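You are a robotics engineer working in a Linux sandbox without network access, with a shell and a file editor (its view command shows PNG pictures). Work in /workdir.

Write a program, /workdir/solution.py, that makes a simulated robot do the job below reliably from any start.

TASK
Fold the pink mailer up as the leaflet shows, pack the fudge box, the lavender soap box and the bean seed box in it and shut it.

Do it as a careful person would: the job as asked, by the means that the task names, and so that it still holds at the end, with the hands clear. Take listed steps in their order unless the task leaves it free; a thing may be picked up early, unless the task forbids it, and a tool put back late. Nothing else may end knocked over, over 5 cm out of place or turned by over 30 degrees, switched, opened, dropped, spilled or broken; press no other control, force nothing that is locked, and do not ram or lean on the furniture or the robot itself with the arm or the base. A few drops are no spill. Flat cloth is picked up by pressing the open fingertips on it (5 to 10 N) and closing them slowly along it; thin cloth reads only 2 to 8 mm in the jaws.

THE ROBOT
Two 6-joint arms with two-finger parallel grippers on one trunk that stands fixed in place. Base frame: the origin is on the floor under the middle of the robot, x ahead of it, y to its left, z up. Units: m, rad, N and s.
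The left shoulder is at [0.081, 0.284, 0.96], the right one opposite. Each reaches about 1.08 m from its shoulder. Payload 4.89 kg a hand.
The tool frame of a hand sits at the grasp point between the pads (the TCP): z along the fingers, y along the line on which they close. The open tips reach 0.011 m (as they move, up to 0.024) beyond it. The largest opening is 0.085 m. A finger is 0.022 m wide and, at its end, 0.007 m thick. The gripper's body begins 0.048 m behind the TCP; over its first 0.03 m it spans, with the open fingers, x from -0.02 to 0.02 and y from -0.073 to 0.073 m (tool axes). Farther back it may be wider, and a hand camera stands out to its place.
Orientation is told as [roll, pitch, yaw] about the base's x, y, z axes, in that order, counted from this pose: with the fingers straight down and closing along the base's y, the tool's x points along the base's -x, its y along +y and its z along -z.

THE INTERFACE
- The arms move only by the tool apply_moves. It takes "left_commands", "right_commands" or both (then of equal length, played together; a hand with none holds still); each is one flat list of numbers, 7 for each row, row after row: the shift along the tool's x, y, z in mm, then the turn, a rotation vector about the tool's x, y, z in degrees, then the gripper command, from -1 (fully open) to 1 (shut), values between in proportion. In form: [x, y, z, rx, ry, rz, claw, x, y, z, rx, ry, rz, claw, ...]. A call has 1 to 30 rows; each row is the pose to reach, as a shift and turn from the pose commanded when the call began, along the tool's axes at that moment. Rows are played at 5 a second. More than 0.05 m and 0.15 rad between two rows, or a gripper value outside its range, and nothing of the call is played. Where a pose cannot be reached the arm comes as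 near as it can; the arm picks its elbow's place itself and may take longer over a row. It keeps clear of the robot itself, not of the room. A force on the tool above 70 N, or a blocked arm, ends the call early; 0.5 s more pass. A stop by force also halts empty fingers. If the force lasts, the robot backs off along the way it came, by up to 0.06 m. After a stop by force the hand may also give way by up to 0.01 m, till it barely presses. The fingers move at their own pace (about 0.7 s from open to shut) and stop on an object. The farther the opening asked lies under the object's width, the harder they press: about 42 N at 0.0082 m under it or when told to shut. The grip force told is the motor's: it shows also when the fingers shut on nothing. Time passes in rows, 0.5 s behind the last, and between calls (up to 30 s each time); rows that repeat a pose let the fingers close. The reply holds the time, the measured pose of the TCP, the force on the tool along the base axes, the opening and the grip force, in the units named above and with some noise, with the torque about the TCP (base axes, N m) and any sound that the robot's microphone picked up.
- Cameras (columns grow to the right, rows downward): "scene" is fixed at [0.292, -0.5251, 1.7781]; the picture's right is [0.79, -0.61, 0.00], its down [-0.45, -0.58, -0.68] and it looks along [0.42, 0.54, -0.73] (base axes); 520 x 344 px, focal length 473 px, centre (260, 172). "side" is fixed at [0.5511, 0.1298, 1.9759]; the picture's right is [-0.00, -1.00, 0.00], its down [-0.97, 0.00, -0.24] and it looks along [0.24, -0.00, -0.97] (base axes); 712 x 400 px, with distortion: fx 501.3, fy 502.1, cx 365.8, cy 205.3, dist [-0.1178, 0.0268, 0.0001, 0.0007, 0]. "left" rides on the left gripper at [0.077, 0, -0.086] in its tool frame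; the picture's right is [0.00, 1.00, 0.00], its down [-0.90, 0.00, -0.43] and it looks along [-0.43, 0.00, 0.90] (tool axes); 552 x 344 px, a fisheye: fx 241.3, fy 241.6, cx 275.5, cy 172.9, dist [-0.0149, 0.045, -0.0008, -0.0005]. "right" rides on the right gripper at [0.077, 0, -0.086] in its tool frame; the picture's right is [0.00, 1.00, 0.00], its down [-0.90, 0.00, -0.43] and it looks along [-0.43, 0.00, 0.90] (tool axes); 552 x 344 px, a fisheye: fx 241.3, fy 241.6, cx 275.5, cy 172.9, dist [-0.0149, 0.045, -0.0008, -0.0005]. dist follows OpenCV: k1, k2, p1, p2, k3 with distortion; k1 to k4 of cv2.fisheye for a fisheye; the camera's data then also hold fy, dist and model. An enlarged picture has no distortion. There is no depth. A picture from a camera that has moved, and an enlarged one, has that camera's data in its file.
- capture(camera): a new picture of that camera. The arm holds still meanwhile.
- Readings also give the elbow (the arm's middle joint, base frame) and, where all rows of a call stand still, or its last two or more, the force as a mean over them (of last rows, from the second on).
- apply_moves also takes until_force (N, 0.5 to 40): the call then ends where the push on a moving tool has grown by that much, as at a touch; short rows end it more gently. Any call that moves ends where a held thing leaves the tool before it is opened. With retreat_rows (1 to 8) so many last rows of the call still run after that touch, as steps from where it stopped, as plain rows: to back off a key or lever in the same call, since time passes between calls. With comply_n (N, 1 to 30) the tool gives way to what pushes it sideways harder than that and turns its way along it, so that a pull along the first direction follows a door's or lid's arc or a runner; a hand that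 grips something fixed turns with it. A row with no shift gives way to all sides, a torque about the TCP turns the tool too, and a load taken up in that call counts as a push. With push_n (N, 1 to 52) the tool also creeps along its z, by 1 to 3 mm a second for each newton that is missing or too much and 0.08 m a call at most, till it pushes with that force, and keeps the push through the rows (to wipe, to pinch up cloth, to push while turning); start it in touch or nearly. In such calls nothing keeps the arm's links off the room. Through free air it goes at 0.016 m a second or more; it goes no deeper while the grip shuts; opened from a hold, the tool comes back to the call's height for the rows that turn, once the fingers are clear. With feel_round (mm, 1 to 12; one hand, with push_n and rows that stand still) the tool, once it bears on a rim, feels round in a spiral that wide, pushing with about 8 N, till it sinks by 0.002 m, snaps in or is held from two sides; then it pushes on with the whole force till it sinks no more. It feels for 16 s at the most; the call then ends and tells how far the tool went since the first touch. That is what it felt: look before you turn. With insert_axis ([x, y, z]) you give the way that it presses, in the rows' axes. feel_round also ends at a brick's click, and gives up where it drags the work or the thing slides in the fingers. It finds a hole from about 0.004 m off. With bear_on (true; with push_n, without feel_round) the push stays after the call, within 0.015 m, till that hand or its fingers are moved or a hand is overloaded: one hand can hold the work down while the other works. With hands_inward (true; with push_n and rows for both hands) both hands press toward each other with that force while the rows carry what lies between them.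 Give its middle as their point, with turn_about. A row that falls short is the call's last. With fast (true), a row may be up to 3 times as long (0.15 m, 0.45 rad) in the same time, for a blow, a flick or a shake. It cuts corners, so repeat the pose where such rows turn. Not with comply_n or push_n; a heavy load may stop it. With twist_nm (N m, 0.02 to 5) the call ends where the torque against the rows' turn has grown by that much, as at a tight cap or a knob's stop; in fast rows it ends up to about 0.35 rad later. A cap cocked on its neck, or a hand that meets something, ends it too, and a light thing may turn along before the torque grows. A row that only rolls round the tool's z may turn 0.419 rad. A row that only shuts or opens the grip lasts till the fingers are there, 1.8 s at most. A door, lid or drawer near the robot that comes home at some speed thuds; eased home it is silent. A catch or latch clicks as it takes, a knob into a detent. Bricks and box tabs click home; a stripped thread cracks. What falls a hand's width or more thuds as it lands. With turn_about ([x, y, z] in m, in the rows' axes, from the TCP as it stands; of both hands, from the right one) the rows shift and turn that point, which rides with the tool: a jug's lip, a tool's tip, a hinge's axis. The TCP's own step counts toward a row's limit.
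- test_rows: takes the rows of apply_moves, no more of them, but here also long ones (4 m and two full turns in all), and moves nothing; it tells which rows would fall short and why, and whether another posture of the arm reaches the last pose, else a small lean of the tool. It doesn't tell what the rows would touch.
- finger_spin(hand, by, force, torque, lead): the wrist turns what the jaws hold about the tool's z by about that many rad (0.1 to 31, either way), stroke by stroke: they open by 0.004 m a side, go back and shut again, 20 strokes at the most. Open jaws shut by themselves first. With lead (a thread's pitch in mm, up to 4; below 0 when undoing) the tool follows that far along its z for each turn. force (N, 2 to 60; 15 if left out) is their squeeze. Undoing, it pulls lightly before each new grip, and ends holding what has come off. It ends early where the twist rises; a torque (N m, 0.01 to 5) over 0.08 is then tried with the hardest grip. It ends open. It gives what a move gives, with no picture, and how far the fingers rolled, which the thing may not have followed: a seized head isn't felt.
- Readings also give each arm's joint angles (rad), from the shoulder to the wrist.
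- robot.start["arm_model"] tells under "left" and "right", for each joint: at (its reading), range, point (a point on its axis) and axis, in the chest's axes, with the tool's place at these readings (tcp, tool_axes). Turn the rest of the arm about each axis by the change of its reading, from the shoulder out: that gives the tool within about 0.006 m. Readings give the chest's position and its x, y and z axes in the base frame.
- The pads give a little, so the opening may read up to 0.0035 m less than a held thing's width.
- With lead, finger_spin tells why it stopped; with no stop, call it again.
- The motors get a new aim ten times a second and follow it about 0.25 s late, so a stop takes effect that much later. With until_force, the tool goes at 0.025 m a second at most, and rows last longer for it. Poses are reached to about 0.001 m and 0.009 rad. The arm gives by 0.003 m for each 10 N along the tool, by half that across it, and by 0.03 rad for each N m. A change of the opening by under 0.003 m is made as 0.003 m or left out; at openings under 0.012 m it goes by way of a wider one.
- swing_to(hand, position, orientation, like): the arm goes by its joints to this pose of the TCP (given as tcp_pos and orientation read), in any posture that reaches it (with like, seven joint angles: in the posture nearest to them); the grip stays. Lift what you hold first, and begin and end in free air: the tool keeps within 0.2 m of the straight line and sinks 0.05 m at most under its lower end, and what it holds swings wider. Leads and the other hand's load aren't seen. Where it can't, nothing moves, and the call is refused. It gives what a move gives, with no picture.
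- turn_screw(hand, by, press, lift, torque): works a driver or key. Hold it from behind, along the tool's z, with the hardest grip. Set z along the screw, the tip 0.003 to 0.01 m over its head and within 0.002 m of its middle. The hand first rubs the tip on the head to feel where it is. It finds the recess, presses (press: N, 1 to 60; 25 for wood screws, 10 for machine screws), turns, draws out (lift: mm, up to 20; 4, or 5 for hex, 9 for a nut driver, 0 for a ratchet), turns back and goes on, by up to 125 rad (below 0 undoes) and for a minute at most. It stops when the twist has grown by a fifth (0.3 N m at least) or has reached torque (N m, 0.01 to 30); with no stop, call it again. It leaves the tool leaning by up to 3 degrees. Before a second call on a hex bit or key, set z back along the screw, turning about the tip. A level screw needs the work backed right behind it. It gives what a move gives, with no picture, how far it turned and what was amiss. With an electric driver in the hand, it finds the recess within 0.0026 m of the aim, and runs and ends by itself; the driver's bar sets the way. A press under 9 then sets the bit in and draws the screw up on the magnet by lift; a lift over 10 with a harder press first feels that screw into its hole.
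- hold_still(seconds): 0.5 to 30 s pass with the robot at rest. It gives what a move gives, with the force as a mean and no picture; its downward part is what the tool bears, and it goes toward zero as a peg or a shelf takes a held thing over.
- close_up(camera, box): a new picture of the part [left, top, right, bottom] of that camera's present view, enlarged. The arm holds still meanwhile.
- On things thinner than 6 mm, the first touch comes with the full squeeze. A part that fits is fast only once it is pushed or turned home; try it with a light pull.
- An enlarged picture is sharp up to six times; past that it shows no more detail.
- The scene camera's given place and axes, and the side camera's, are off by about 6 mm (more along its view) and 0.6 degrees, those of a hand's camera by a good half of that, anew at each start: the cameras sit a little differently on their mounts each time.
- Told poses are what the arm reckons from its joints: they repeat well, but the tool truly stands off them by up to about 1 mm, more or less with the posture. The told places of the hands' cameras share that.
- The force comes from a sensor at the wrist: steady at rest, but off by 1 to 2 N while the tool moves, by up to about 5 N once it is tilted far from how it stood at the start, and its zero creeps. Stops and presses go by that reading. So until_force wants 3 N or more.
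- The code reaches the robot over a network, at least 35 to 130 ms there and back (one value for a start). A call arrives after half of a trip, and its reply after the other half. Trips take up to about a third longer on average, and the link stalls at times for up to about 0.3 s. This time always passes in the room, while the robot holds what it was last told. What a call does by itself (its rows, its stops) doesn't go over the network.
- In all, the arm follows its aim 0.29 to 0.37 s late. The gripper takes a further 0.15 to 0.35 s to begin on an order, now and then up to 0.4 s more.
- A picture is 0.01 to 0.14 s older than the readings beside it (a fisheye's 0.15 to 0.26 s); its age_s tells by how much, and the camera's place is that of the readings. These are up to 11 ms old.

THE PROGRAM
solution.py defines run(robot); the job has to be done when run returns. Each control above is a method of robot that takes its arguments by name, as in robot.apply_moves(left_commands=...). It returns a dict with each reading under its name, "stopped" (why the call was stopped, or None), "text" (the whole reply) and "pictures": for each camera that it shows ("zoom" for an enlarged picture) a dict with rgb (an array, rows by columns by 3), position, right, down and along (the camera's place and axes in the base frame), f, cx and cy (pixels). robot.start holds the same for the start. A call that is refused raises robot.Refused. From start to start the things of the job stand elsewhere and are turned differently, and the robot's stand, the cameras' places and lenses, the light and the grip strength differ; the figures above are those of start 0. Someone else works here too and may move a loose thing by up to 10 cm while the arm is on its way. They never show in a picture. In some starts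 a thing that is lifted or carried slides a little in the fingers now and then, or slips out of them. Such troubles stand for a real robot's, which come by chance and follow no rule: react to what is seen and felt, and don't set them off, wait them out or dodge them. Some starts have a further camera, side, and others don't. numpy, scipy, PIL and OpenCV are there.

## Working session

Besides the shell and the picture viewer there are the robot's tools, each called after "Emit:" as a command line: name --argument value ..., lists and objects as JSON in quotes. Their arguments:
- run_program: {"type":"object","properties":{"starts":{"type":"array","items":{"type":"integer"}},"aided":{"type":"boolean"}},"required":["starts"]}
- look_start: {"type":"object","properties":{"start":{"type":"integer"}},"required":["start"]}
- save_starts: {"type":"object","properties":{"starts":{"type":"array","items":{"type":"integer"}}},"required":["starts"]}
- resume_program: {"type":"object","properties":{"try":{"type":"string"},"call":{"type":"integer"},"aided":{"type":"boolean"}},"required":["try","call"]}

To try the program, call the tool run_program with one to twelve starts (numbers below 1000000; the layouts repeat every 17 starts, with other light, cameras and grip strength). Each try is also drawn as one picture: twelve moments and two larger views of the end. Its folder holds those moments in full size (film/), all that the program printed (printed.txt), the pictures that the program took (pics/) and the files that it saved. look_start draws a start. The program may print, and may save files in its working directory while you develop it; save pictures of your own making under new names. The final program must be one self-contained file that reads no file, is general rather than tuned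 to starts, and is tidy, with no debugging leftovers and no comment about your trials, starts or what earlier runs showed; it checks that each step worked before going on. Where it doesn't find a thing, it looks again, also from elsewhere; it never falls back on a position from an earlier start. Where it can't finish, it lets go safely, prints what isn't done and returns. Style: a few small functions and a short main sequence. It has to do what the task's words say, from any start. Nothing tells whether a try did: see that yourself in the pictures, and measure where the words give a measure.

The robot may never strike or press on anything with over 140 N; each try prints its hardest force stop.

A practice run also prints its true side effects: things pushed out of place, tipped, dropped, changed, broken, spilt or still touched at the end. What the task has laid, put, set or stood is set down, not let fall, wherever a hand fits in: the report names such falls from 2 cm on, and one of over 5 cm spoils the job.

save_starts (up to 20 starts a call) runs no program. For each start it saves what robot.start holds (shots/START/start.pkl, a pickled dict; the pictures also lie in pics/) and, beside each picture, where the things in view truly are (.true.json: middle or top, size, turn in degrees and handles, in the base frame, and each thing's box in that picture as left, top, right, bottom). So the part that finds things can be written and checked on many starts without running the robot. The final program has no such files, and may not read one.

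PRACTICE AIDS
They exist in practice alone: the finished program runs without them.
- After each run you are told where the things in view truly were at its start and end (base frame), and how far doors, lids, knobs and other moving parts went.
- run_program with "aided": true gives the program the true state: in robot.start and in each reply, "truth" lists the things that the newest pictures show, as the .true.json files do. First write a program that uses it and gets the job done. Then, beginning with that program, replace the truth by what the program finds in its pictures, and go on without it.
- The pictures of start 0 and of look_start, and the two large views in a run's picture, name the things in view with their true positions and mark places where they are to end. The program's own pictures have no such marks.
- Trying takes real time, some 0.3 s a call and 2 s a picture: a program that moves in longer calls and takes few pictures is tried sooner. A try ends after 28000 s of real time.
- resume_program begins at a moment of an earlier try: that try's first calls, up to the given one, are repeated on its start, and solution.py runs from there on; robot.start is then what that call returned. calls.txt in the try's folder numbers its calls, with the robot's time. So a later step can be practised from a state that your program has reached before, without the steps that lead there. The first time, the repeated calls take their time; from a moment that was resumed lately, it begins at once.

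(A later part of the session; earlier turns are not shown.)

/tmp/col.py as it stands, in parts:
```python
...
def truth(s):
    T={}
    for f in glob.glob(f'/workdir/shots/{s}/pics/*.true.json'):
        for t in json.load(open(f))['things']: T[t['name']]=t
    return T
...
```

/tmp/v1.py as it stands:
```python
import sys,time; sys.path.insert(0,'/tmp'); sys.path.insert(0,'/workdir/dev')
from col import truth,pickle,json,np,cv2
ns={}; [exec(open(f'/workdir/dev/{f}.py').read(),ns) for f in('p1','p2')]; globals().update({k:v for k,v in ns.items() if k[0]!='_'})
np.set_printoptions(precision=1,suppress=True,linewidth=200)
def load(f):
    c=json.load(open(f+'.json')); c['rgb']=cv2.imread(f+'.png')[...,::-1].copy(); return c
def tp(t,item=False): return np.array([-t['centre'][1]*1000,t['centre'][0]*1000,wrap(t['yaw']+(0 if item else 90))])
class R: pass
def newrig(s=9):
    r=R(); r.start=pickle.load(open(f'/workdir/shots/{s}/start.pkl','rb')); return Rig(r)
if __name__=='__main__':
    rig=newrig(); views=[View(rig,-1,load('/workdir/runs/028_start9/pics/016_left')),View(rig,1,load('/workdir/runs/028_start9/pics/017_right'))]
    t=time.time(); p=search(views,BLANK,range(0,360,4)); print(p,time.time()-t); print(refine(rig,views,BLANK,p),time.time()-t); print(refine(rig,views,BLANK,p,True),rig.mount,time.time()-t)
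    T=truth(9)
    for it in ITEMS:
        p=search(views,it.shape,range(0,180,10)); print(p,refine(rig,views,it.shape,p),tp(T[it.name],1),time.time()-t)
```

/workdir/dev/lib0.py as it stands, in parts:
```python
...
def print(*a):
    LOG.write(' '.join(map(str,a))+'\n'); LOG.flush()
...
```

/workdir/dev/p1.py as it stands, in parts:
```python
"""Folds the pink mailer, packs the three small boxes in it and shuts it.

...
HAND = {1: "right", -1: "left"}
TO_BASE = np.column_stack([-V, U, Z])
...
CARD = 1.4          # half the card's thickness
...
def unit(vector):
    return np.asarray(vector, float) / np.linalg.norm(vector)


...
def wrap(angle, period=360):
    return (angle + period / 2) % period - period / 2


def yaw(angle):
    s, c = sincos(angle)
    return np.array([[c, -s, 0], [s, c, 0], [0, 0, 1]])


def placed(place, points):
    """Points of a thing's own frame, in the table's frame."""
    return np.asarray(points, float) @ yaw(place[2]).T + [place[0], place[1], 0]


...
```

```bash
cd /workdir/dev; cat > p2.py <<'E'

# ---------------------------------------------------------------- seeing

Colour = namedtuple("Colour", "mix step")               # the mix of red, green and blue that shows it; its least edge
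Shape = namedtuple("Shape", "colour points normals")    # points on a thing's top rim and the way they face
PINK, YELLOW = Colour((1.25, -1.5, 1.25), 7), Colour((0.5, 0.5, -1), 22)
PURPLE, GREEN = Colour((0, -1, 1), 16), Colour((-0.5, 1, -0.5), 12)


def shape(colour, *lines, spacing=6):
    """A shape from (height, corners) lines that run anticlockwise round a thing."""
    points, normals = [], []
    for height, corners in lines:
        corners = np.array([(u, v, height) for u, v in corners], float)
        for a, b in zip(corners, corners[1:]):
            count = int(np.linalg.norm(b - a) / spacing)
            points += [a + (b - a) * (k + 0.5) / count for k in range(count)]
            normals += [unit(np.cross(b - a, Z))] * count
    return Shape(colour, np.array(points), np.array(normals))


def on_side(side, corners):
    return corners if side > 0 else [(-u, v) for u, v in corners[::-1]]


class View:
    """A picture of a hand's fisheye camera."""

    def __init__(self, rig, side, picture):
        self.rig, self.side, self.picture = rig, side, picture
        self.axes = TO_BASE.T @ np.column_stack([picture["right"], picture["down"], picture["along"]])
        row, column = np.indices(picture["rgb"].shape[:2]) - np.reshape([picture["cy"], picture["cx"]], (2, 1, 1))
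        clear = (row < 12 + 0.62 * np.maximum(0, abs(column) - 25)) & (np.hypot(row, column) < 1.08 * picture["f"])
        self.rgb = np.where(clear[..., None], cv2.GaussianBlur(np.float32(picture["rgb"]), (0, 0), 0.6), np.nan)

    def eye(self):
        return (np.array(self.picture["position"]) * 1000 - self.rig.floor) @ TO_BASE

    def pixels(self, points):
        camera, mount = self.picture, self.rig.mount[self.side]
        ray = (points - self.eye()) @ self.axes @ Rotation.from_rotvec(mount[3:], degrees=True).as_matrix() + mount[:3]
        radius = np.hypot(ray[..., 0], ray[..., 1]) + 1e-9
        angle = np.minimum(np.arctan2(radius, ray[..., 2]), 1.5)
        bent = angle * np.polyval([*camera["dist"][::-1], 1], angle ** 2)
        return ray[..., :2] * (bent / radius)[..., None] * [camera["f"], camera["fy"]] + [camera["cx"], camera["cy"]]

    def read(self, colour, pixels):
        """The strength of a colour at a grid of pixels; NaN outside the picture and behind the fingers."""
        return cv2.remap(np.float32(self.rgb @ colour.mix), np.float32(pixels), None, cv2.INTER_LINEAR, borderValue=np.nan)


def contrast(views, colour, points):
    """For a grid of points: positive just inside the edges of a colour and negative just outside them."""
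    total = 0
    for view in views:
        seen = view.read(colour, view.pixels(points))
        around = cv2.blur(np.nan_to_num(seen), (13, 13)) / (cv2.blur(np.float32(np.isfinite(seen)), (13, 13)) + 1e-6)
        total = total + np.nan_to_num(np.tanh((seen - around) / colour.step))
    return total


def search(views, thing, turns, area, cell=3):
    """The place within an area (least and greatest u and v) where a shape matches the views best."""
    size = int(np.linalg.norm(thing.points[:, :2], axis=1).max() / cell) + 4
    us, vs = [np.arange(low - size * cell, high + size * cell + 1, cell) for low, high in zip(*area)]
    levels = {z: (thing.points[:, 2] == z) | (z == 0) for z in {0, *thing.points[:, 2]}}
    maps = {z: contrast(views, thing.colour, np.dstack(np.broadcast_arrays(us[None], vs[:, None], z))) for z in levels}
    best = []
    for angle in turns:
        score = 0
        for z, chosen in levels.items():
            stencil = np.zeros((2 * size + 1,) * 2, "f4")
            for offset in (-8, -4, 4, 8):
                cells = np.rint(placed((0, 0, angle), (thing.points + offset * thing.normals)[chosen]) / cell).astype(int)
                np.add.at(stencil, (cells[:, 1] + size, cells[:, 0] + size), -np.sign(offset))
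            score = score + cv2.matchTemplate(maps[z], stencil, cv2.TM_CCORR)
        _, top, _, (column, row) = cv2.minMaxLoc(score)
        best.append((top, us[column + size], vs[row + size], angle))
    return np.array(max(best)[1:], float)


def rim_in_view(view, thing, place, span):
    """Finds a shape's outline within span pixels of where it should be. Gives the points that were found,
    their directions in the picture, how far along these they lie, and how many points were in sight."""
    outward = thing.normals @ yaw(place[2]).T
    facing = np.sum(outward * (view.eye() - placed(place, thing.points)), axis=1) > 0
    points = thing.points.copy()
    points[facing, 2] = CARD
    pixels = view.pixels(placed(place, points))
    along = view.pixels(placed(place, points) + np.cross(Z, outward)) - pixels
    across = along[:, ::-1] * [-1, 1] / np.linalg.norm(along, axis=1)[:, None]
    profile = view.read(thing.colour, pixels[:, None] + np.linspace(span, -span, 24)[:, None] * across[:, None])
    rise = np.maximum.accumulate(profile, axis=1) - profile[:, :3].max(axis=1, keepdims=True)
    filled = np.clip(rise / (rise[:, -1:] + 1e-6) * 2 - 0.5, 0, 1)
    found = (rise[:, -1] > thing.colour.step) & (np.sum((filled > 0) & (filled < 1), axis=1) * span / 12 < 2.5)
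    target = np.sum(pixels * across, axis=1) + span * (2 * filled.mean(axis=1) - 1)
    return points[found], across[found], target[found], np.isfinite(rise[:, -1]).sum()


def misfit(views, rims, place):
    return np.concatenate([np.sum(view.pixels(placed(place, points)) * across, axis=1) - target
                           for view, (points, across, target, _) in zip(views, rims)])


def agreement(views, thing, place, span=4, slack=1.6):
    """The share of a shape's outline in sight that is seen within slack pixels of where it should be."""
    rims = [rim_in_view(view, thing, place, span) for view in views]
    return np.sum(abs(misfit(views, rims, place)) < slack) / max(sum(rim[3] for rim in rims), 0.6 * len(thing.points))


def refine(rig, views, thing, place, calibrate=False):
    """Fits a shape's place, and if asked the cameras' mounts too, to its outline in the views."""
    def residuals(values):
        if calibrate:
            rig.mount = {1: values[4:10], -1: values[10:]}
        prior = np.r_[1e-3, 1e-3, 1e-3, 3, np.tile([0.4] * 3 + [4] * 3, 2)][:len(values)] * (values - first)
        return np.r_[prior, misfit(views, rims, values) + values[3]]

    first = values = np.r_[place, np.zeros(13 if calibrate else 1)]
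    for span in (9, 6, 4, 3.5):
        rims = [rim_in_view(view, thing, values, span) for view in views]
        values = least_squares(residuals, values, loss="cauchy", f_scale=span / 5).x
    return np.array([*values[:2], wrap(values[2])])

E
cat > p2b.py <<'E'

# ---------------------------------------------------------------- the things

FRONT = [(12, -116.3), (94.7, -116.3), (94.7, -114.3), (119.7, -112), (143.7, -98.3), (143.7, -60.5)]
FLAP = [(146, -55), (161, -55), (161, -51), (168.2, -51), (227.8, -48.2), (228.5, 0), (227.8, 48.2), (168.2, 51), (161, 51), (161, 55), (146, 55)]
BACK = [(143.7, 60.5), (143.7, 98.3), (119.7, 112), (108, 113)]
LID = [(108, 127.7), (114.3, 132.3), (139.7, 163), (139.7, 194.7), (87.2, 213.3)]
TUCK = [(82, 224), (82, 255), (76, 270), (60, 277), (0, 277)]
BLANK = shape(PINK, *[(2 * CARD, on_side(s, line)) for s in HAND for line in (FRONT, FLAP, BACK, LID, TUCK)])

Item = namedtuple("Item", "name length width shape")
ITEM_HEIGHT = 18
ITEMS = [Item(name, 2 * a, 2 * b, shape(colour, (ITEM_HEIGHT, [(-b, -a), (b, -a), (b, a), (-b, a), (-b, -a)]), spacing=3))
         for name, colour, a, b in (("fudge box", YELLOW, 30, 17), ("lavender soap box", PURPLE, 28, 17), ("bean seed box", GREEN, 26, 16))]
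E
sed -i "s/for f in('p1','p2')/for f in('p1','p2','p2b')/" /tmp/v1.py
cat > /tmp/v3.py <<'E'
from v1 import *
import glob
AREA=((-560,560),(560,1100))
def data(d):
    s=int(d.split('start')[1]); rig=newrig(s); fs=sorted(f[:-4] for f in glob.glob(d+'/pics/*.png') if '/000' not in f)
    V=[View(rig,1 if 'right' in f else -1,load(f)) for f in fs]; return s,rig,V,truth(s)
def e(p,t,per=360): return np.r_[p[:2]-t[:2],wrap(p[2]-t[2],per)]
def P(out): print(out.replace('  ',' ').replace('[ ','['))
if __name__=='__main__':
  for d in sorted(glob.glob('/workdir/runs/031*')):
    s,rig,W,T=data(d); t=tp(T['pink mailer']); t0=time.time()
    p=search(W[:2],BLANK,range(0,360,4),AREA); p=refine(rig,W[:2],BLANK,p); out=f'{s} {time.time()-t0:.1f}s raw {e(p,t)} {agreement(W[:2],BLANK,p):.2f}'
    p=refine(rig,W[:8],BLANK,p,True); P(out+f' cal {e(p,t)} {agreement(W[:8],BLANK,p):.2f} {rig.mount[1]} {rig.mount[-1]}')
    out='    '
    for k in range(8):
        p1=refine(rig,W[k:k+1],BLANK,p); out+=f'{e(p1,p)}{agreement(W[k:k+1],BLANK,p):.1f}'
    P(out); out='    '
    for k,it in enumerate(ITEMS):
        t=tp(T[it.name],1); p=search(W[:2],it.shape,range(0,180,10),AREA); p=refine(rig,W[:2],it.shape,p); p2=refine(rig,W[8+k:9+k],it.shape,p); out+=f'{e(p,t,180)}{agreement(W[:2],it.shape,p):.2f} {e(p2,t,180)}{agreement(W[8+k:9+k],it.shape,p2):.2f} | '
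    P(out)
E
cd /tmp; python3 v3.py
```

```text
12 0.5s raw [3. -1.7 -0.1] 0.99 cal [-0.2 -0.2 0. ] 0.99 [-4.3 -1.3 0.3 -0.1 -0.3 -0. ] [-3.  2.7 -0.4 -0.3 0.2 -0.3]
  [0.5 0.4 0.1]1.0[-0.3 0.7 -0.1]1.0[0.5 -0.9 -0. ]0.9[-1.1 -1. -0.1]0.9[0.2 0. 0.1]1.0[-0.6 0.5 -0.1]1.0[0.1 -0.3 0. ]1.0[-0.4 -0.3 0. ]1.0
  [-1.  0.6 -1.7]0.85 [31.2 -37.4 -5.4]0.23 | [-185.2 -322.6 -63.8]0.32 [-185.2 -322.6 -63.8]0.00 | [-0.3 -0.2 0.3]0.88 [-0.5 -0.6 -0.7]0.83 | 
14 0.5s raw [-4.8 3.9 0.7] 0.97 cal [-0.3 1.6 0.5] 0.99 [2.8 2.4 1.4 0.2 -0.1 0. ] [-1.2 0.3 2.6 0.1 -0.4 -0.2]
  [-0.  0.1 -0. ]1.0[0.2 -0.1 0. ]1.0[-0.4 -0. -0. ]1.0[0.6 -4.3 -1.4]0.5[-0.6 -0.1 -0. ]1.0[-0.3 -0.  0. ]1.0[0.9 0.1 0. ]1.0[-0.  0.1 -0. ]1.0
  [0.7 0.7 -0.5]0.99 [-0.1 1.2 -0. ]0.98 | [-1.6 1.9 0.3]1.00 [0.3 1.9 -0.6]0.97 | [-0.4 1.9 -0.4]0.83 [0.3 1.7 -0.4]0.68 | 
15 0.5s raw [3.2 -4.8 0.7] 0.65 cal [0.3 -0.1 0.6] 1.00 [-0.2 -2.2 -4.6 -0.2 0.2 0.3] [3.  3.2 -5.2 0.2 0.  0.1]
  [0.1 0.5 0. ]1.0[-0.1 0.2 -0. ]1.0[0.5 -0.8 0.1]0.9[-0.2 -0.7 -0.1]1.0[0.1 0.2 -0.1]1.0[0.1 0.1 -0. ]1.0[0.3 -0.2 0.1]1.0[-0.4 0.1 0. ]1.0
  [-0.5 1.4 -0.9]0.81 [-0.  0.7 -0.2]0.88 | [-0.5 1.4 -0.1]0.91 [-0.2 1.2 -0.2]0.67 | [-0.1 1.9 0.7]0.83 [-1.5 -0.4 -5.7]0.40 | 
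17 0.5s raw [1.7 -0.8 0.4] 0.99 cal [1.7 0.8 0.2] 1.00 [-1.1 -0.4 -3.8 -0.1 -0.  0.2] [0.6 0.1 -6.1 -0. -0.  0.3]
  [0.4 0.2 0. ]1.0[0.2 0.1 -0. ]1.0[0.8 -0.5 -0. ]0.4[0.1 -0.2 -0. ]1.0[-0.1 -0.1 0.1]1.0[0.3 -0.1 -0. ]0.9[-0.1 -0.1 0. ]1.0[-0.8 0. -0. ]1.0
  [1.8 2.2 0.4]0.72 [23.5 27.5 -0.2]0.32 | [0.8 0.8 -1.3]0.97 [1.  1. -0.6]0.95 | [-691.3 -108.  -42.9]0.61 [-691.3 -108.  -42.9]0.00 | 
2 0.6s raw [2.2 3. -0.6] 1.00 cal [0.6 1.1 -0.3] 1.00 [1.  3. -7. -0.1 0.5 -0.2] [-3.2 0.4 -3.3 0.2 -0.1 -0.5]
  [-0.3 0.4 0. ]1.0[0.2 0.3 0.1]1.0[0.4 -0.8 0.1]0.7[0.3 -0.3 -0. ]1.0[-0. -0.1 0. ]1.0[0.1 -0.1 0. ]1.0[0.5 -0.2 -0. ]1.0[-1.  0.4 -0.1]1.0
  [1.1 0.7 -0. ]0.73 [-13.7 -44.  -2.1]0.23 | [0.  1.4 -1.1]0.97 [0.4 2.1 0. ]0.97 | [-1.1 2.1 -0.1]0.84 [-0.2 1.8 0.2]0.82 | 
21 0.6s raw [4.3 3. -0.3] 0.97 cal [1.4 0.2 -0.1] 1.00 [-2.1 -1.1 -2.  0.2 -0.  0. ] [-1.8 3.4 -1.6 0.3 0.3 -0.4]
  [-0. -0.1 0. ]1.0[-0.  0.1 0. ]1.0[0.2 0. -0.1]0.9[0.2 -0.2 0. ]1.0[0. 0. 0.]1.0[0.1 -0.2 0. ]1.0[-0. -0. 0.]1.0[-0.5 0.3 -0.1]1.0
  [0.9 -1.  0.6]0.68 [-7.8 -9.6 -0.8]0.67 | [-1.3 -0.4 -0.3]0.96 [-32.4 -18.6  2.4]0.29 | [-0.2 -0.8 -0.8]0.86 [-1.  0.2 0.1]0.93 | 
30 0.5s raw [1. -0.3 0.2] 0.87 cal [0.8 0.1 0.3] 0.94 [3.7 1.3 -2.8 -0.1 0.2 0.2] [-0.  1.2 -9.3 0.3 -0.1 -0.3]
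  [0. 0. 0.1]1.0[-0. -0.3 0. ]1.0[0.2 -0.2 -0.2]0.8[-0. -0.6 -0.1]1.0[-0.8 0.  0.1]1.0[-0.3 0.3 0.1]0.9[0.3 -0.1 -0. ]1.0[-0.1 0. -0.1]0.9
  [1.5 -1.4 -0.4]0.85 [0.2 0.5 -0. ]0.95 | [-703.8 -56.3  62.2]0.02 [-703.8 -56.3  62.2]0.00 | [-718.4 -249.  60.2]0.72 [-718.4 -249.  60.2]0.00 | 
8 0.5s raw [5.2 -0.7 -0.2] 0.93 cal [0.7 -0.7 0. ] 0.94 [-0.2 -0.2 2. -0.2 0.2 0. ] [-4.5 1.5 -0.  0.2 0.2 -0.1]
  [-0.1 0.1 0. ]1.0[0.3 -0. -0. ]0.9[-0.1 0.  0. ]1.0[0.5 -0.2 -0.2]0.9[-0.1 -0.2 -0. ]1.0[-0.1 -0.1 0.1]1.0[0.2 0.1 0.1]1.0[-0.2 0.2 -0.1]0.8
  [1.2 -0.1 -0.2]0.91 [-2.4 0.9 -0.5]0.85 | [-723.4 -29.3 -80.7]0.25 [-723.4 -29.3 -80.7]0.00 | [-572. -240.6 -43.8]0.87 [-572. -240.6 -43.8]0.00 | 
```

```bash
cd /workdir; cat > /tmp/v6.py <<'E'
from v3 import *
ims=[]
for d in sorted(glob.glob('/workdir/runs/031*')):
    s,rig,W,T=data(d); row=[]
    for k,it in enumerate(ITEMS):
        v=W[8+k]; t=tp(T[it.name],1); c=v.pixels(placed(t,[[0,0,9]]))[0]
        row.append(cv2.resize(cv2.getRectSubPix(v.picture['rgb'][...,::-1].copy(),(100,110),tuple(c)),None,fx=2.3,fy=2.3,interpolation=cv2.INTER_NEAREST))
    ims.append(np.vstack(row))
cv2.imwrite('/workdir/my/m.png',np.hstack(ims))
E
cd /tmp; python3 v6.py
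```

```text
(no output)
```

View /workdir/my/m.png

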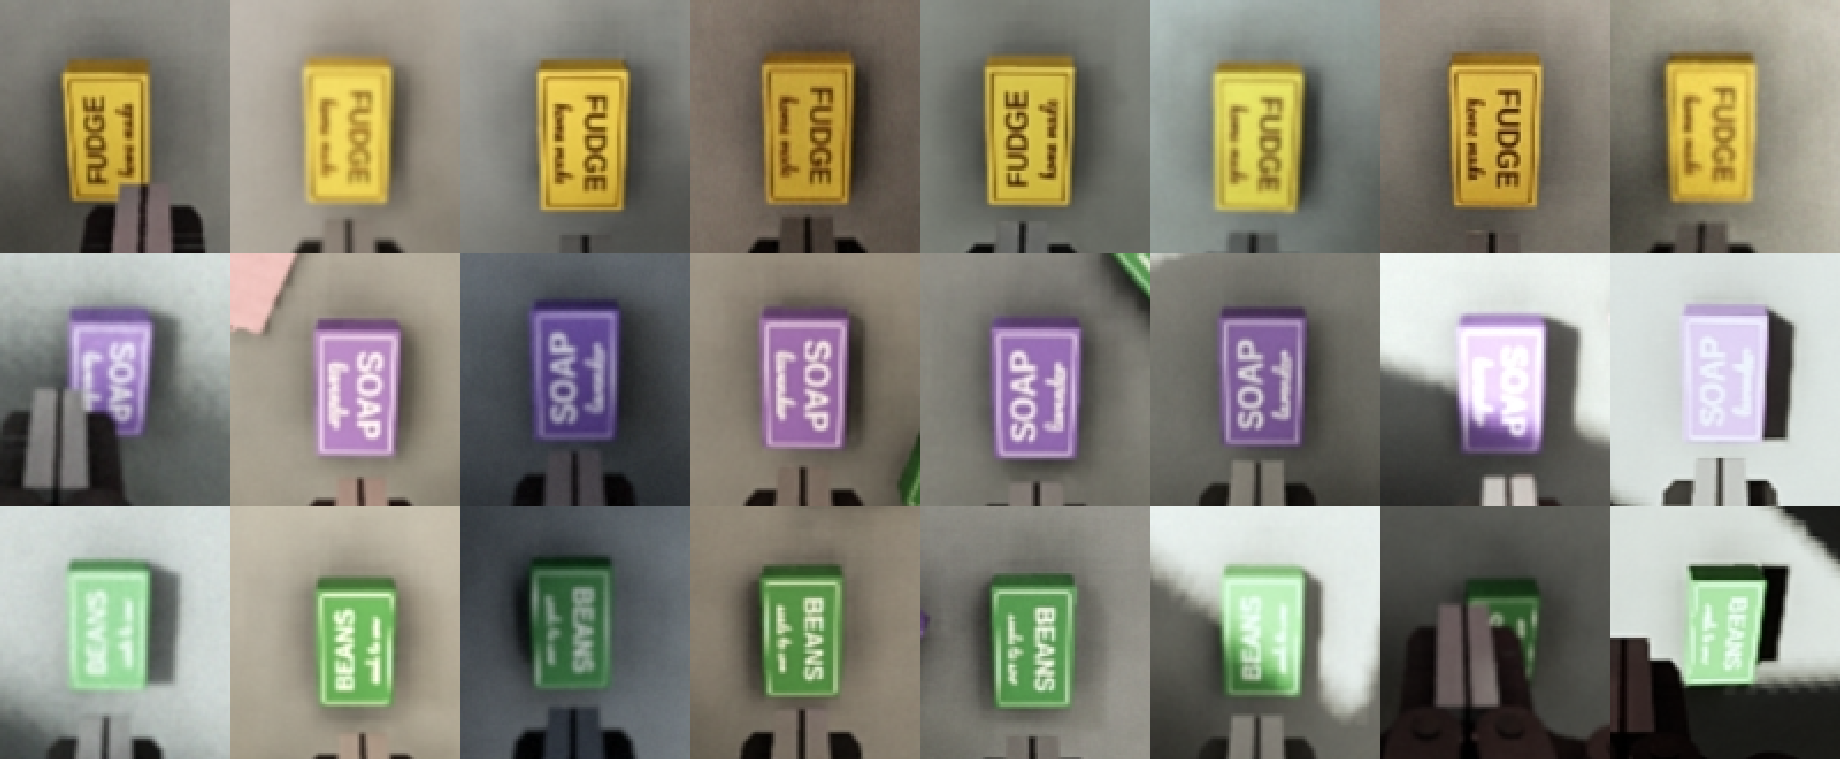

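```bash
cd /workdir/dev; python3 - <<'E'
s=open('p2.py').read()
a=s.index('Colour ='); b=s.index('def shape')
s=s[:a]+'''Colour = namedtuple("Colour", "mixes step cap")         # mixes of red, green and blue that all rise at its edge, and by how much
Shape = namedtuple("Shape", "colour points normals")    # points on a thing's top rim and the way they face
PINK = Colour([(1.25, -1.5, 1.25)], 7, 200)
YELLOW = Colour([(1, 0, -1), (-1, 2.5, -1.5)], 25, 90)
PURPLE = Colour([(0, -1, 1), (-1.5, -0.5, 2)], 14, 45)
GREEN = Colour([(-1, 1, 0), (0, 1, -1)], 10, 35)


'''+s[b:]
s=s.replace('''        """The strength of a colour at a grid of pixels; NaN outside the picture and behind the fingers."""
        return cv2.remap(np.float32(self.rgb @ colour.mix), np.float32(pixels), None, cv2.INTER_LINEAR, borderValue=np.nan)''','''        """A colour's mixes at a grid of pixels; NaN outside the picture and behind the fingers."""
        rgb = cv2.remap(self.rgb, np.float32(pixels), None, cv2.INTER_LINEAR, borderValue=(np.nan,) * 3)
        return np.moveaxis(rgb @ np.float32(colour.mixes).T, -1, 0)''')
s=s.replace('''        seen = view.read(colour, view.pixels(points))
        around = cv2.blur(np.nan_to_num(seen), (13, 13)) / (cv2.blur(np.float32(np.isfinite(seen)), (13, 13)) + 1e-6)
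        total = total + np.nan_to_num(np.tanh((seen - around) / colour.step))''','''        above = [mix - cv2.blur(np.nan_to_num(mix), (25, 25)) / (cv2.blur(np.float32(np.isfinite(mix)), (25, 25)) + 1e-6)
                 for mix in view.read(colour, view.pixels(points))]
        total = total + np.nan_to_num(np.tanh(np.min(above, axis=0) / colour.step))''')
s=s.replace('''    rise = np.maximum.accumulate(profile, axis=1) - profile[:, :3].max(axis=1, keepdims=True)
''','''    profile = np.min(profile - profile[..., :3].max(axis=2, keepdims=True), axis=0)
    rise = np.minimum(np.maximum.accumulate(profile, axis=1), thing.colour.cap)
''')
s=s.replace("span / 12 < 2.5","span / 12 < 3").replace("np.float32(picture[\"rgb\"]), (0, 0), 0.6), np.nan)","np.float32(picture[\"rgb\"]), (0, 0), 0.6), np.float32(\"nan\"))")
s=s.replace("np.r_[1e-3, 1e-3, 1e-3, 3,","np.r_[0.02, 0.02, 0.02, 3,")
open('p2.py','w').write(s)
E
cd /tmp; python3 v3.py | grep -v '^  \[.*\]...\[.*\]...\[.*\]...\['
```

```text
12 0.6s raw [3. -1.7 -0.1] 0.99 cal [-0.2 -0.2 0. ] 0.99 [-4.3 -1.3 0.3 -0.1 -0.3 -0. ] [-3.  2.7 -0.4 -0.3 0.2 -0.3]
  [-3.1 2.8 -3.8]0.97 [-4.3 3.  0. ]0.78 | [-313.9 -321.9 -60.4]0.31 [-313.9 -321.9 -60.4]0.00 | [-0.5 -0.3 -0.5]0.94 [-0.7 -0.5 -0.6]1.00 | 
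14 0.5s raw [-4.8 3.8 0.7] 0.99 cal [-0.4 1.6 0.5] 0.99 [2.8 2.4 1.4 0.2 -0.1 0. ] [-1.2 0.3 2.6 0.1 -0.4 -0.2]
  [0.5 1. -0.6]1.00 [0.5 2.6 -0.1]1.00 | [-1.7 1.7 -1.2]1.00 [0.  1.7 -0.5]1.00 | [-0.2 1.8 1.6]1.00 [0.5 2. -0.4]1.00 | 
15 0.6s raw [3.2 -4.7 0.7] 0.65 cal [0.3 -0.1 0.6] 1.00 [-0.2 -2.2 -4.6 -0.2 0.2 0.3] [3.  3.2 -5.2 0.2 0.  0.1]
  [-1.2 1.2 -1. ]0.98 [0.5 1.5 -0.3]0.73 | [-0.8 1.3 -0.4]0.98 [-0.  1.5 -0.3]0.93 | [0. 2. 0.8]0.98 [-0.4 0.4 -0.2]0.71 | 
17 0.6s raw [1.7 -0.8 0.4] 0.99 cal [1.7 0.8 0.2] 1.00 [-1.1 -0.4 -3.8 -0.1 -0.  0.2] [0.6 0.1 -6.1 -0. -0.  0.3]
  [-1.  2.5 -0.3]0.98 [1.5 2.3 -0.3]0.74 | [0.8 0.8 -1. ]1.00 [0.9 0.9 -0.7]1.00 | [-512.3 -238.9 -85.2]0.19 [-512.3 -238.9 -85.2]0.00 | 
2 0.6s raw [2.2 3. -0.6] 1.00 cal [0.6 1.1 -0.3] 1.00 [1.  3. -7. -0.1 0.5 -0.2] [-3.2 0.4 -3.3 0.2 -0.1 -0.5]
  [-1.  1.1 1.4]0.84 [0.3 2.3 0.2]0.88 | [-0.3 1.2 -0.7]1.00 [0.4 2.2 -0. ]1.00 | [-0.8 2.2 -0.4]1.00 [-0.1 2.1 0.3]1.00 | 
21 0.6s raw [4.3 3.1 -0.3] 0.99 cal [1.4 0.2 -0.1] 1.00 [-2.1 -1.1 -2.  0.2 -0.  0. ] [-1.8 3.3 -1.6 0.3 0.3 -0.4]
  [-0.4 -0.4 -0.2]0.98 [1.3 1.3 -0.6]1.00 | [-1.6 -0.4 -0.3]1.00 [-0.2 0.7 -0.1]0.98 | [1. -0.4 -1.4]0.80 [-0.9 0.2 0.1]0.95 | 
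30 0.6s raw [1. -0.3 0.2] 0.87 cal [0.8 0.1 0.3] 0.95 [3.7 1.3 -2.8 -0.1 0.3 0.2] [0.  1.1 -9.3 0.3 -0.1 -0.3]
  [0.5 -0.7 -0.8]0.94 [-0.4 1.2 0.1]0.73 | [-287.8 -173.2  83.7]0.42 [-287.8 -173.2  83.7]0.00 | [-485.1 -256.  40. ]0.34 [-485.1 -256.  40. ]0.00 | 
8 0.6s raw [5.3 -0.6 -0.2] 0.94 cal [0.7 -0.7 0. ] 0.95 [-0.2 -0.2 2. -0.2 0.2 0. ] [-4.5 1.6 -0.  0.2 0.2 -0.1]
  [0.9 0.2 0.1]0.92 [-1.5 0.8 -0.5]1.00 | [-311.3 -153.7  46. ]0.43 [-311.3 -153.7  46. ]0.00 | [-391.2 -275.2  15.7]0.30 [-391.2 -275.2  15.7]0.00 | 
```

```bash
cd /workdir/dev; python3 - <<'E'
s=open('p2.py').read()
s=s.replace("np.nan_to_num(np.tanh(np.min(above, axis=0) / colour.step))","np.nan_to_num(np.clip(np.min(above, axis=0) / colour.step - 0.3, 0, 1))")
s=s.replace("positive just inside the edges of a colour and negative just outside them","in how many views each lies just inside an edge of a colour")
open('p2.py','w').write(s)
E
cd /tmp; python3 v3.py | grep -v '^  \[.*\]...\[.*\]...\[.*\]...\['
cat > v7.py <<'E'
from v3 import *
# start pictures of all saved starts, both hand cameras
bad=0
for s in range(1,57):
    rig=newrig(s); P_=rig.robot.start['pictures']; W=[View(rig,k,P_[HAND[k]]) for k in HAND]; T=truth(s); t=tp(T['pink mailer'])
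    p=refine(rig,W,BLANK,search(W,BLANK,range(0,360,4),AREA)); out=f'{s}: '; d=e(p,t); q=agreement(W,BLANK,p,6,3)
    if abs(d).max()>8 or q<0.6: out+=f'blank {d} {q:.2f} '
    for it in ITEMS:
        t=tp(T[it.name],1); p=refine(rig,W,it.shape,search(W,it.shape,range(0,180,10),AREA)); d=e(p,t,180); q=agreement(W,it.shape,p,6,3)
        vis=[np.isfinite(v.read(PINK,v.pixels(placed(t,it.shape.points))[None])).mean().round(1) for v in W]
        if abs(d).max()>12 or q<0.6: out+=f'{it.name[:4]} {d} {q:.2f} vis{np.array(vis)} '
    if len(out)>5: P(out)
E
python3 v7.py
```

```text
12 0.6s raw [3. -1.7 -0.1] 0.99 cal [-0.2 -0.2 0. ] 0.99 [-4.3 -1.3 0.3 -0.1 -0.3 -0. ] [-3.  2.7 -0.4 -0.3 0.2 -0.3]
  [-3.1 2.8 -3.8]0.97 [-4.3 3.  0. ]0.78 | [0.7 -0.7 -1.1]1.00 [-0.1 -0.8 -0.2]0.75 | [-0.5 -0.3 -0.5]0.94 [-0.7 -0.5 -0.6]1.00 | 
14 0.6s raw [-4.8 3.8 0.7] 0.99 cal [-0.4 1.6 0.5] 0.99 [2.8 2.4 1.4 0.2 -0.1 0. ] [-1.2 0.3 2.6 0.1 -0.4 -0.2]
  [0.5 1. -0.6]1.00 [0.5 2.6 -0.1]1.00 | [-1.7 1.7 0. ]1.00 [0.  1.7 -0.5]1.00 | [-0.2 1.8 1.6]1.00 [0.5 2. -0.4]1.00 | 
15 0.6s raw [3.2 -4.7 0.7] 0.65 cal [0.3 -0.1 0.6] 1.00 [-0.2 -2.2 -4.6 -0.2 0.2 0.3] [3.  3.2 -5.2 0.2 0.  0.1]
  [-1.2 1.2 -1. ]0.98 [0.5 1.5 -0.4]0.73 | [-0.8 1.3 -0.4]0.98 [-0.  1.5 -0.3]0.93 | [0. 2. 0.8]0.98 [-0.4 0.4 -0.2]0.69 | 
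17 0.5s raw [1.8 -0.8 0.4] 0.99 cal [1.7 0.8 0.2] 1.00 [-1.1 -0.4 -3.8 -0.1 -0.  0.2] [0.6 0.1 -6.1 -0. -0.  0.3]
  [-1.  2.5 -0.3]0.98 [1.5 2.3 -0.3]0.74 | [0.8 0.8 -1. ]1.00 [0.9 0.9 -0.7]1.00 | [3.2 1.3 1.1]0.98 [0.1 1.7 0. ]0.84 | 
2 0.6s raw [2.2 3. -0.6] 1.00 cal [0.6 1.1 -0.3] 1.00 [1.  3. -7. -0.1 0.5 -0.2] [-3.2 0.4 -3.3 0.2 -0.1 -0.5]
  [-1.  1.1 1.4]0.84 [0.3 2.3 0.2]0.88 | [-0.3 1.2 -0.7]1.00 [0.4 2.2 -0. ]1.00 | [-0.8 2.2 -0.4]1.00 [-0.1 2.1 0.3]1.00 | 
21 0.6s raw [4.3 3.1 -0.3] 0.99 cal [1.4 0.2 -0.1] 1.00 [-2.1 -1.1 -2.  0.2 -0.  0. ] [-1.8 3.3 -1.6 0.3 0.3 -0.4]
  [-0.4 -0.4 -0.2]0.98 [1.3 1.3 -0.6]1.00 | [-1.6 -0.4 -0.3]1.00 [-0.2 0.7 -0.1]0.98 | [1. -0.4 -1.4]0.80 [-0.9 0.2 0.1]0.95 | 
30 0.6s raw [1. -0.3 0.2] 0.87 cal [0.8 0.1 0.3] 0.95 [3.7 1.3 -2.8 -0.1 0.3 0.2] [0.  1.1 -9.3 0.3 -0.1 -0.3]
  [0.5 -0.7 -0.8]0.94 [-0.4 1.2 0.1]0.73 | [-707.  -46.7  62.1]0.02 [-707.  -46.7  62.1]0.00 | [1.7 -3.6 -2.4]1.00 [1.7 -3.6 -2.4]0.00 | 
8 0.6s raw [5.3 -0.6 -0.2] 0.94 cal [0.7 -0.7 0. ] 0.95 [-0.2 -0.2 2. -0.2 0.2 0. ] [-4.5 1.6 -0.  0.2 0.2 -0.1]
  [0.9 0.2 0.1]0.92 [-1.5 0.8 -0.5]1.00 | [-311.3 -153.7  46. ]0.43 [-311.3 -153.7  46. ]0.00 | [1. 2.4 0.7]0.98 [-1. -0.5 0.5]0.93 | 
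1: bean [-6.3 -12.3 -1.7] 0.56 vis[0. 1.] 
2: bean [0.1 -6.6 44. ] 0.54 vis[0.5 1. ] 
3: lave [-335.3 -413.8 -87.1] 0.24 vis[0. 0.] 
4: blank [8.3 -3.6 -0.1] 0.94 lave [-300.2 -218.3 -64.7] 0.32 vis[0. 1.] bean [16.3 -1.3 -0.4] 1.00 vis[0. 1.] 
5: fudg [-20.8 12.3 -2.2] 0.68 vis[1. 0.] lave [-545.6 -39.5 -60.8] 0.19 vis[0. 0.6] bean [-107. -189. -67.] 0.00 vis[0. 0.] 
6: fudg [-14.5 -2.7 -0.3] 0.84 vis[1. 0.] bean [-6.4 -154.4 -34.1] 0.34 vis[0. 0.] 
7: lave [-668.9 -30.9 -89.9] 0.22 vis[0. 1.] 
8: fudg [592.2 -136.  15.8] 0.23 vis[0. 0.] bean [-381.6 -381.4  83.9] 0.07 vis[0. 0.] 
9: fudg [-16.9 18.6 -37.3] 0.03 vis[0.3 0. ] 
11: lave [-682.4 -17.2 -18.9] 0.12 vis[0. 1.] 
12: lave [-160.7 -328.5 -60.6] 0.31 vis[0. 0.1] 
13: bean [-56.5 -199.8  -3.2] 0.16 vis[0. 1.] 
14: lave [-13.8 -0.3  3.4] 0.95 vis[0. 1.] 
15: fudg [1. -9.8 86.4] 0.60 vis[0. 0.8] 
16: bean [-137.3 -108.  84.4] 0.31 vis[0. 1.] 
17: fudg [-4.1 5.3 -9.1] 0.00 vis[0. 0.2] 
19: fudg [-1.5 0.3 -2.5] 0.58 vis[0.2 0.5] lave [-348. -292.  -52.6] 0.00 vis[0. 1.] bean [15.6 -5.7 -57.8] 0.57 vis[0. 0.7] 
20: lave [-148.1 -380.3  17.9] 0.28 vis[0. 0.] 
21: fudg [-104. -350.1 -50.6] 0.32 vis[0.3 0. ] 
22: lave [15.4 10.4 -2.2] 0.93 vis[0. 1.] bean [13.5 14.3 0.1] 0.98 vis[0. 1.] 
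23: lave [-356.4 -175.4 -37.5] 0.34 vis[0. 1.] 
24: lave [-713.4 -116.5 -65.2] 0.14 vis[0. 1.] 
25: lave [-314.7 -157.5  56.6] 0.33 vis[0. 1.] bean [-250.1 -400.6  56.2] 0.17 vis[0. 0.] 
27: bean [-211.2 -105.  34. ] 0.20 vis[0. 1.] 
28: bean [9.1 4.5 1.4] 0.57 vis[0. 1.] 
30: lave [-283.8 -175.2  82. ] 0.32 vis[0. 1.] bean [-450.4 -400.6 -81.5] 0.09 vis[0. 0.1] 
31: fudg [-14.3  2.8 -1.4] 0.66 vis[1. 0.] 
32: lave [-635.4 -20.2 -68. ] 0.24 vis[0. 1.] 
33: fudg [243.2 -207.4 -80.1] 0.17 vis[0. 0.] bean [-7. -10.8  0.6] 0.60 vis[0. 1.] 
36: fudg [310. -186.1 -73.6] 0.14 vis[1. 0.] lave [8.8 -0.8 -12.1] 0.70 vis[0. 1.] bean [13.3 -8.9 -71.9] 0.91 vis[0. 0.5] 
37: lave [-157.6 -374.9  10. ] 0.34 vis[0. 0.8] 
39: fudg [12.7 -7.3 -0.7] 0.94 vis[1. 0.] lave [-360.8 -336.3 -13.8] 0.02 vis[0. 1.] bean [18.5 -8.1 -81.2] 0.83 vis[0. 0.3] 
40: lave [-378.4 -175.9 -50. ] 0.28 vis[0. 1.] bean [-7.3 -23.1 -66.7] 0.36 vis[0. 0.4] 
41: lave [-700.8 -115.1 -62.4] 0.11 vis[0. 1.] 
42: lave [-696.8  13.9 -75.5] 0.00 vis[0. 1.] 
45: lave [-728.1 -11.8  74.7] 0.29 vis[0. 0.] bean [19.3 -2.  0.1] 0.73 vis[0. 1.] 
46: fudg [312. -329.  46.] 0.00 vis[0.5 0. ] lave [-142.7 -322.1 -59.5] 0.32 vis[0. 0.] bean [10.6  5.2 -13.1] 0.52 vis[1. 1.] 
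47: bean [-55.4 -211.2  15.2] 0.21 vis[0. 1.] 
48: fudg [258.7 -259.1 -61. ] 0.36 vis[1. 0.] 
50: lave [-306.7 -170.8  -2.5] 0.31 vis[0. 1.] 
51: bean [2. -19.9 -65.5] 0.78 vis[0. 1.] 
53: blank [8.2 -2.4 -0.6] 0.84 fudg [-8.6 1.9 0.6] 0.54 vis[1. 1.] lave [-689.1 -180.1 -72.9] 0.00 vis[0. 1.] 
54: lave [24.1 -335.4  5.2] 0.34 vis[0. 0.] 
55: lave [-426.4 -209.  -49.1] 0.25 vis[0. 1.] bean [-12.8 -5.3 -0.5] 0.57 vis[0. 1.] 
56: lave [-323.2 -334.1 -13.9] 0.31 vis[0. 1.] bean [-154.2 -164.  -60.3] 0.25 vis[0. 0.] 
```

```bash
cd /workdir/dev; python3 - <<'E'
s=open('p2.py').read()
s=s.replace('''        self.rgb = np.where(clear[..., None], cv2.GaussianBlur(np.float32(picture["rgb"]), (0, 0), 0.6), np.float32("nan"))
''','''        rgb = cv2.GaussianBlur(np.float32(picture["rgb"]) + 1, (0, 0), 0.6)
        cast = rgb[clear] / rgb[clear][:, 1:2]
        greyest = np.argsort(np.ptp(cast, axis=1))[:len(cast) // 2]
        self.rgb = np.where(clear[..., None], rgb / np.median(cast[greyest], axis=0), np.float32("nan"))
''')
s=s.replace('''        above = [mix - cv2.blur(np.nan_to_num(mix), (25, 25)) / (cv2.blur(np.float32(np.isfinite(mix)), (25, 25)) + 1e-6)
                 for mix in view.read(colour, view.pixels(points))]
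        total = total + np.nan_to_num(np.clip(np.min(above, axis=0) / colour.step - 0.3, 0, 1))''','''        seen = view.read(colour, view.pixels(points)).min(axis=0)
        around = cv2.blur(np.nan_to_num(seen), (25, 25)) / (cv2.blur(np.float32(np.isfinite(seen)), (25, 25)) + 1e-6)
        total = total + np.nan_to_num(np.clip((seen - np.maximum(around, 0)) / colour.step - 0.3, 0, 1))''')
open('p2.py','w').write(s)
E
cd /tmp; python3 v3.py | grep -v '^  \[.*\]...\[.*\]...\[.*\]...\[' | grep -v raw; sed -i 's/if abs(d).max()>12 or q<0.6:/if (abs(d).max()>25 or q<0.5) and max(vis)>.9:/' v7.py; python3 v7.py
```

```text
  [-2.9 2.6 -3.6]0.97 [-3.6 2.3 0.1]0.65 | [1.3 -0.8 -1.2]1.00 [-0.1 -0.8 -0.2]0.75 | [-0.8 -0.3 -0.4]0.94 [-0.7 -0.7 -0.6]1.00 | 
  [0.7 0.7 -0.5]1.00 [0.4 2.4 -0.1]1.00 | [-1.6 2. -0. ]1.00 [0.2 1.8 -0.5]1.00 | [-0.7 1.7 1.5]0.99 [0.3 1.8 -0.4]1.00 | 
  [-0.9 1.1 -0.8]0.98 [0.4 1.4 -0.3]0.95 | [-0.7 1.2 -0.4]0.98 [-0.2 1.4 -0.3]0.88 | [-0.1 2.  0.9]0.99 [-0.9 0.7 -0.5]0.67 | 
  [0.6 2.5 -0.1]1.00 [1.8 2.6 -0.3]0.74 | [0.9 1.4 -0.8]0.98 [1.  0.9 -0.7]1.00 | [2.6 1. 1. ]0.94 [0.1 1.2 0.1]0.97 | 
  [-0.3 1.  1.4]0.98 [0.2 2.2 0.1]0.98 | [-0.1 1.2 -0.9]1.00 [0.4 2.2 -0.1]1.00 | [-0.9 1.9 -0.5]1.00 [-0.1 1.9 0.4]1.00 | 
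  [-0.3 -0.3 -0.3]0.98 [1.2 1.1 -0.6]1.00 | [-1.6 -0.3 -0.4]1.00 [-0.1 0.7 -0.1]0.98 | [0.4 -0.3 -2.4]0.79 [-1.  0.2 -0.2]0.95 | 
  [0.9 -1.1 -0.8]1.00 [-0.4 1.1 0.2]0.90 | [-1.9 0.5 -2.2]0.86 [0.8 1.6 0.1]0.98 | [0.8 -3.8 -1.9]1.00 [0.8 -3.8 -1.9]0.00 | 
  [1. -0.1 0.2]0.98 [-0.6 0.7 -0.5]1.00 | [-1.8 -1.3 0.6]0.91 [-1. -0.7 0.2]1.00 | [3.7 5.6 5.6]0.85 [2.3 2.2 0.8]0.52 | 
4: blank [8.3 -3.6 -0.1] 0.94 
7: lave [61.6 -176.  -68. ] 0.34 vis[0. 1.] 
12: fudg [383.8 -354.7  46.5] 0.32 vis[1. 0.] 
25: lave [156.6 -89.7 -72.2] 0.41 vis[0. 1.] 
28: lave [57.1 -239.7  56.3] 0.34 vis[0. 1.] 
30: lave [-111.1 -152.8  78.9] 0.05 vis[0. 1.] 
31: fudg [219.7 -255.2 -65.1] 0.32 vis[1. 0.] 
41: lave [-144.8 -174.6 -84.6] 0.36 vis[0. 1.] 
42: lave [-377.5 -105.2  88.7] 0.28 vis[0. 1.] 
43: lave [-191.1 -291.1  17. ] 0.22 vis[0. 1.] 
50: fudg [188.7 -201.5 -89.3] 0.21 vis[1. 0.] 
51: bean [1.6 -18. -32.3] 0.83 vis[0. 1.] 
53: blank [8.2 -2.4 -0.6] 0.84 fudg [-8.4 1.7 0.4] 0.48 vis[1. 1.] 
55: fudg [601. -356.  -50.5] 0.19 vis[1. 0.] lave [-110. -221.6 -31.3] 0.00 vis[0. 1.] 
```

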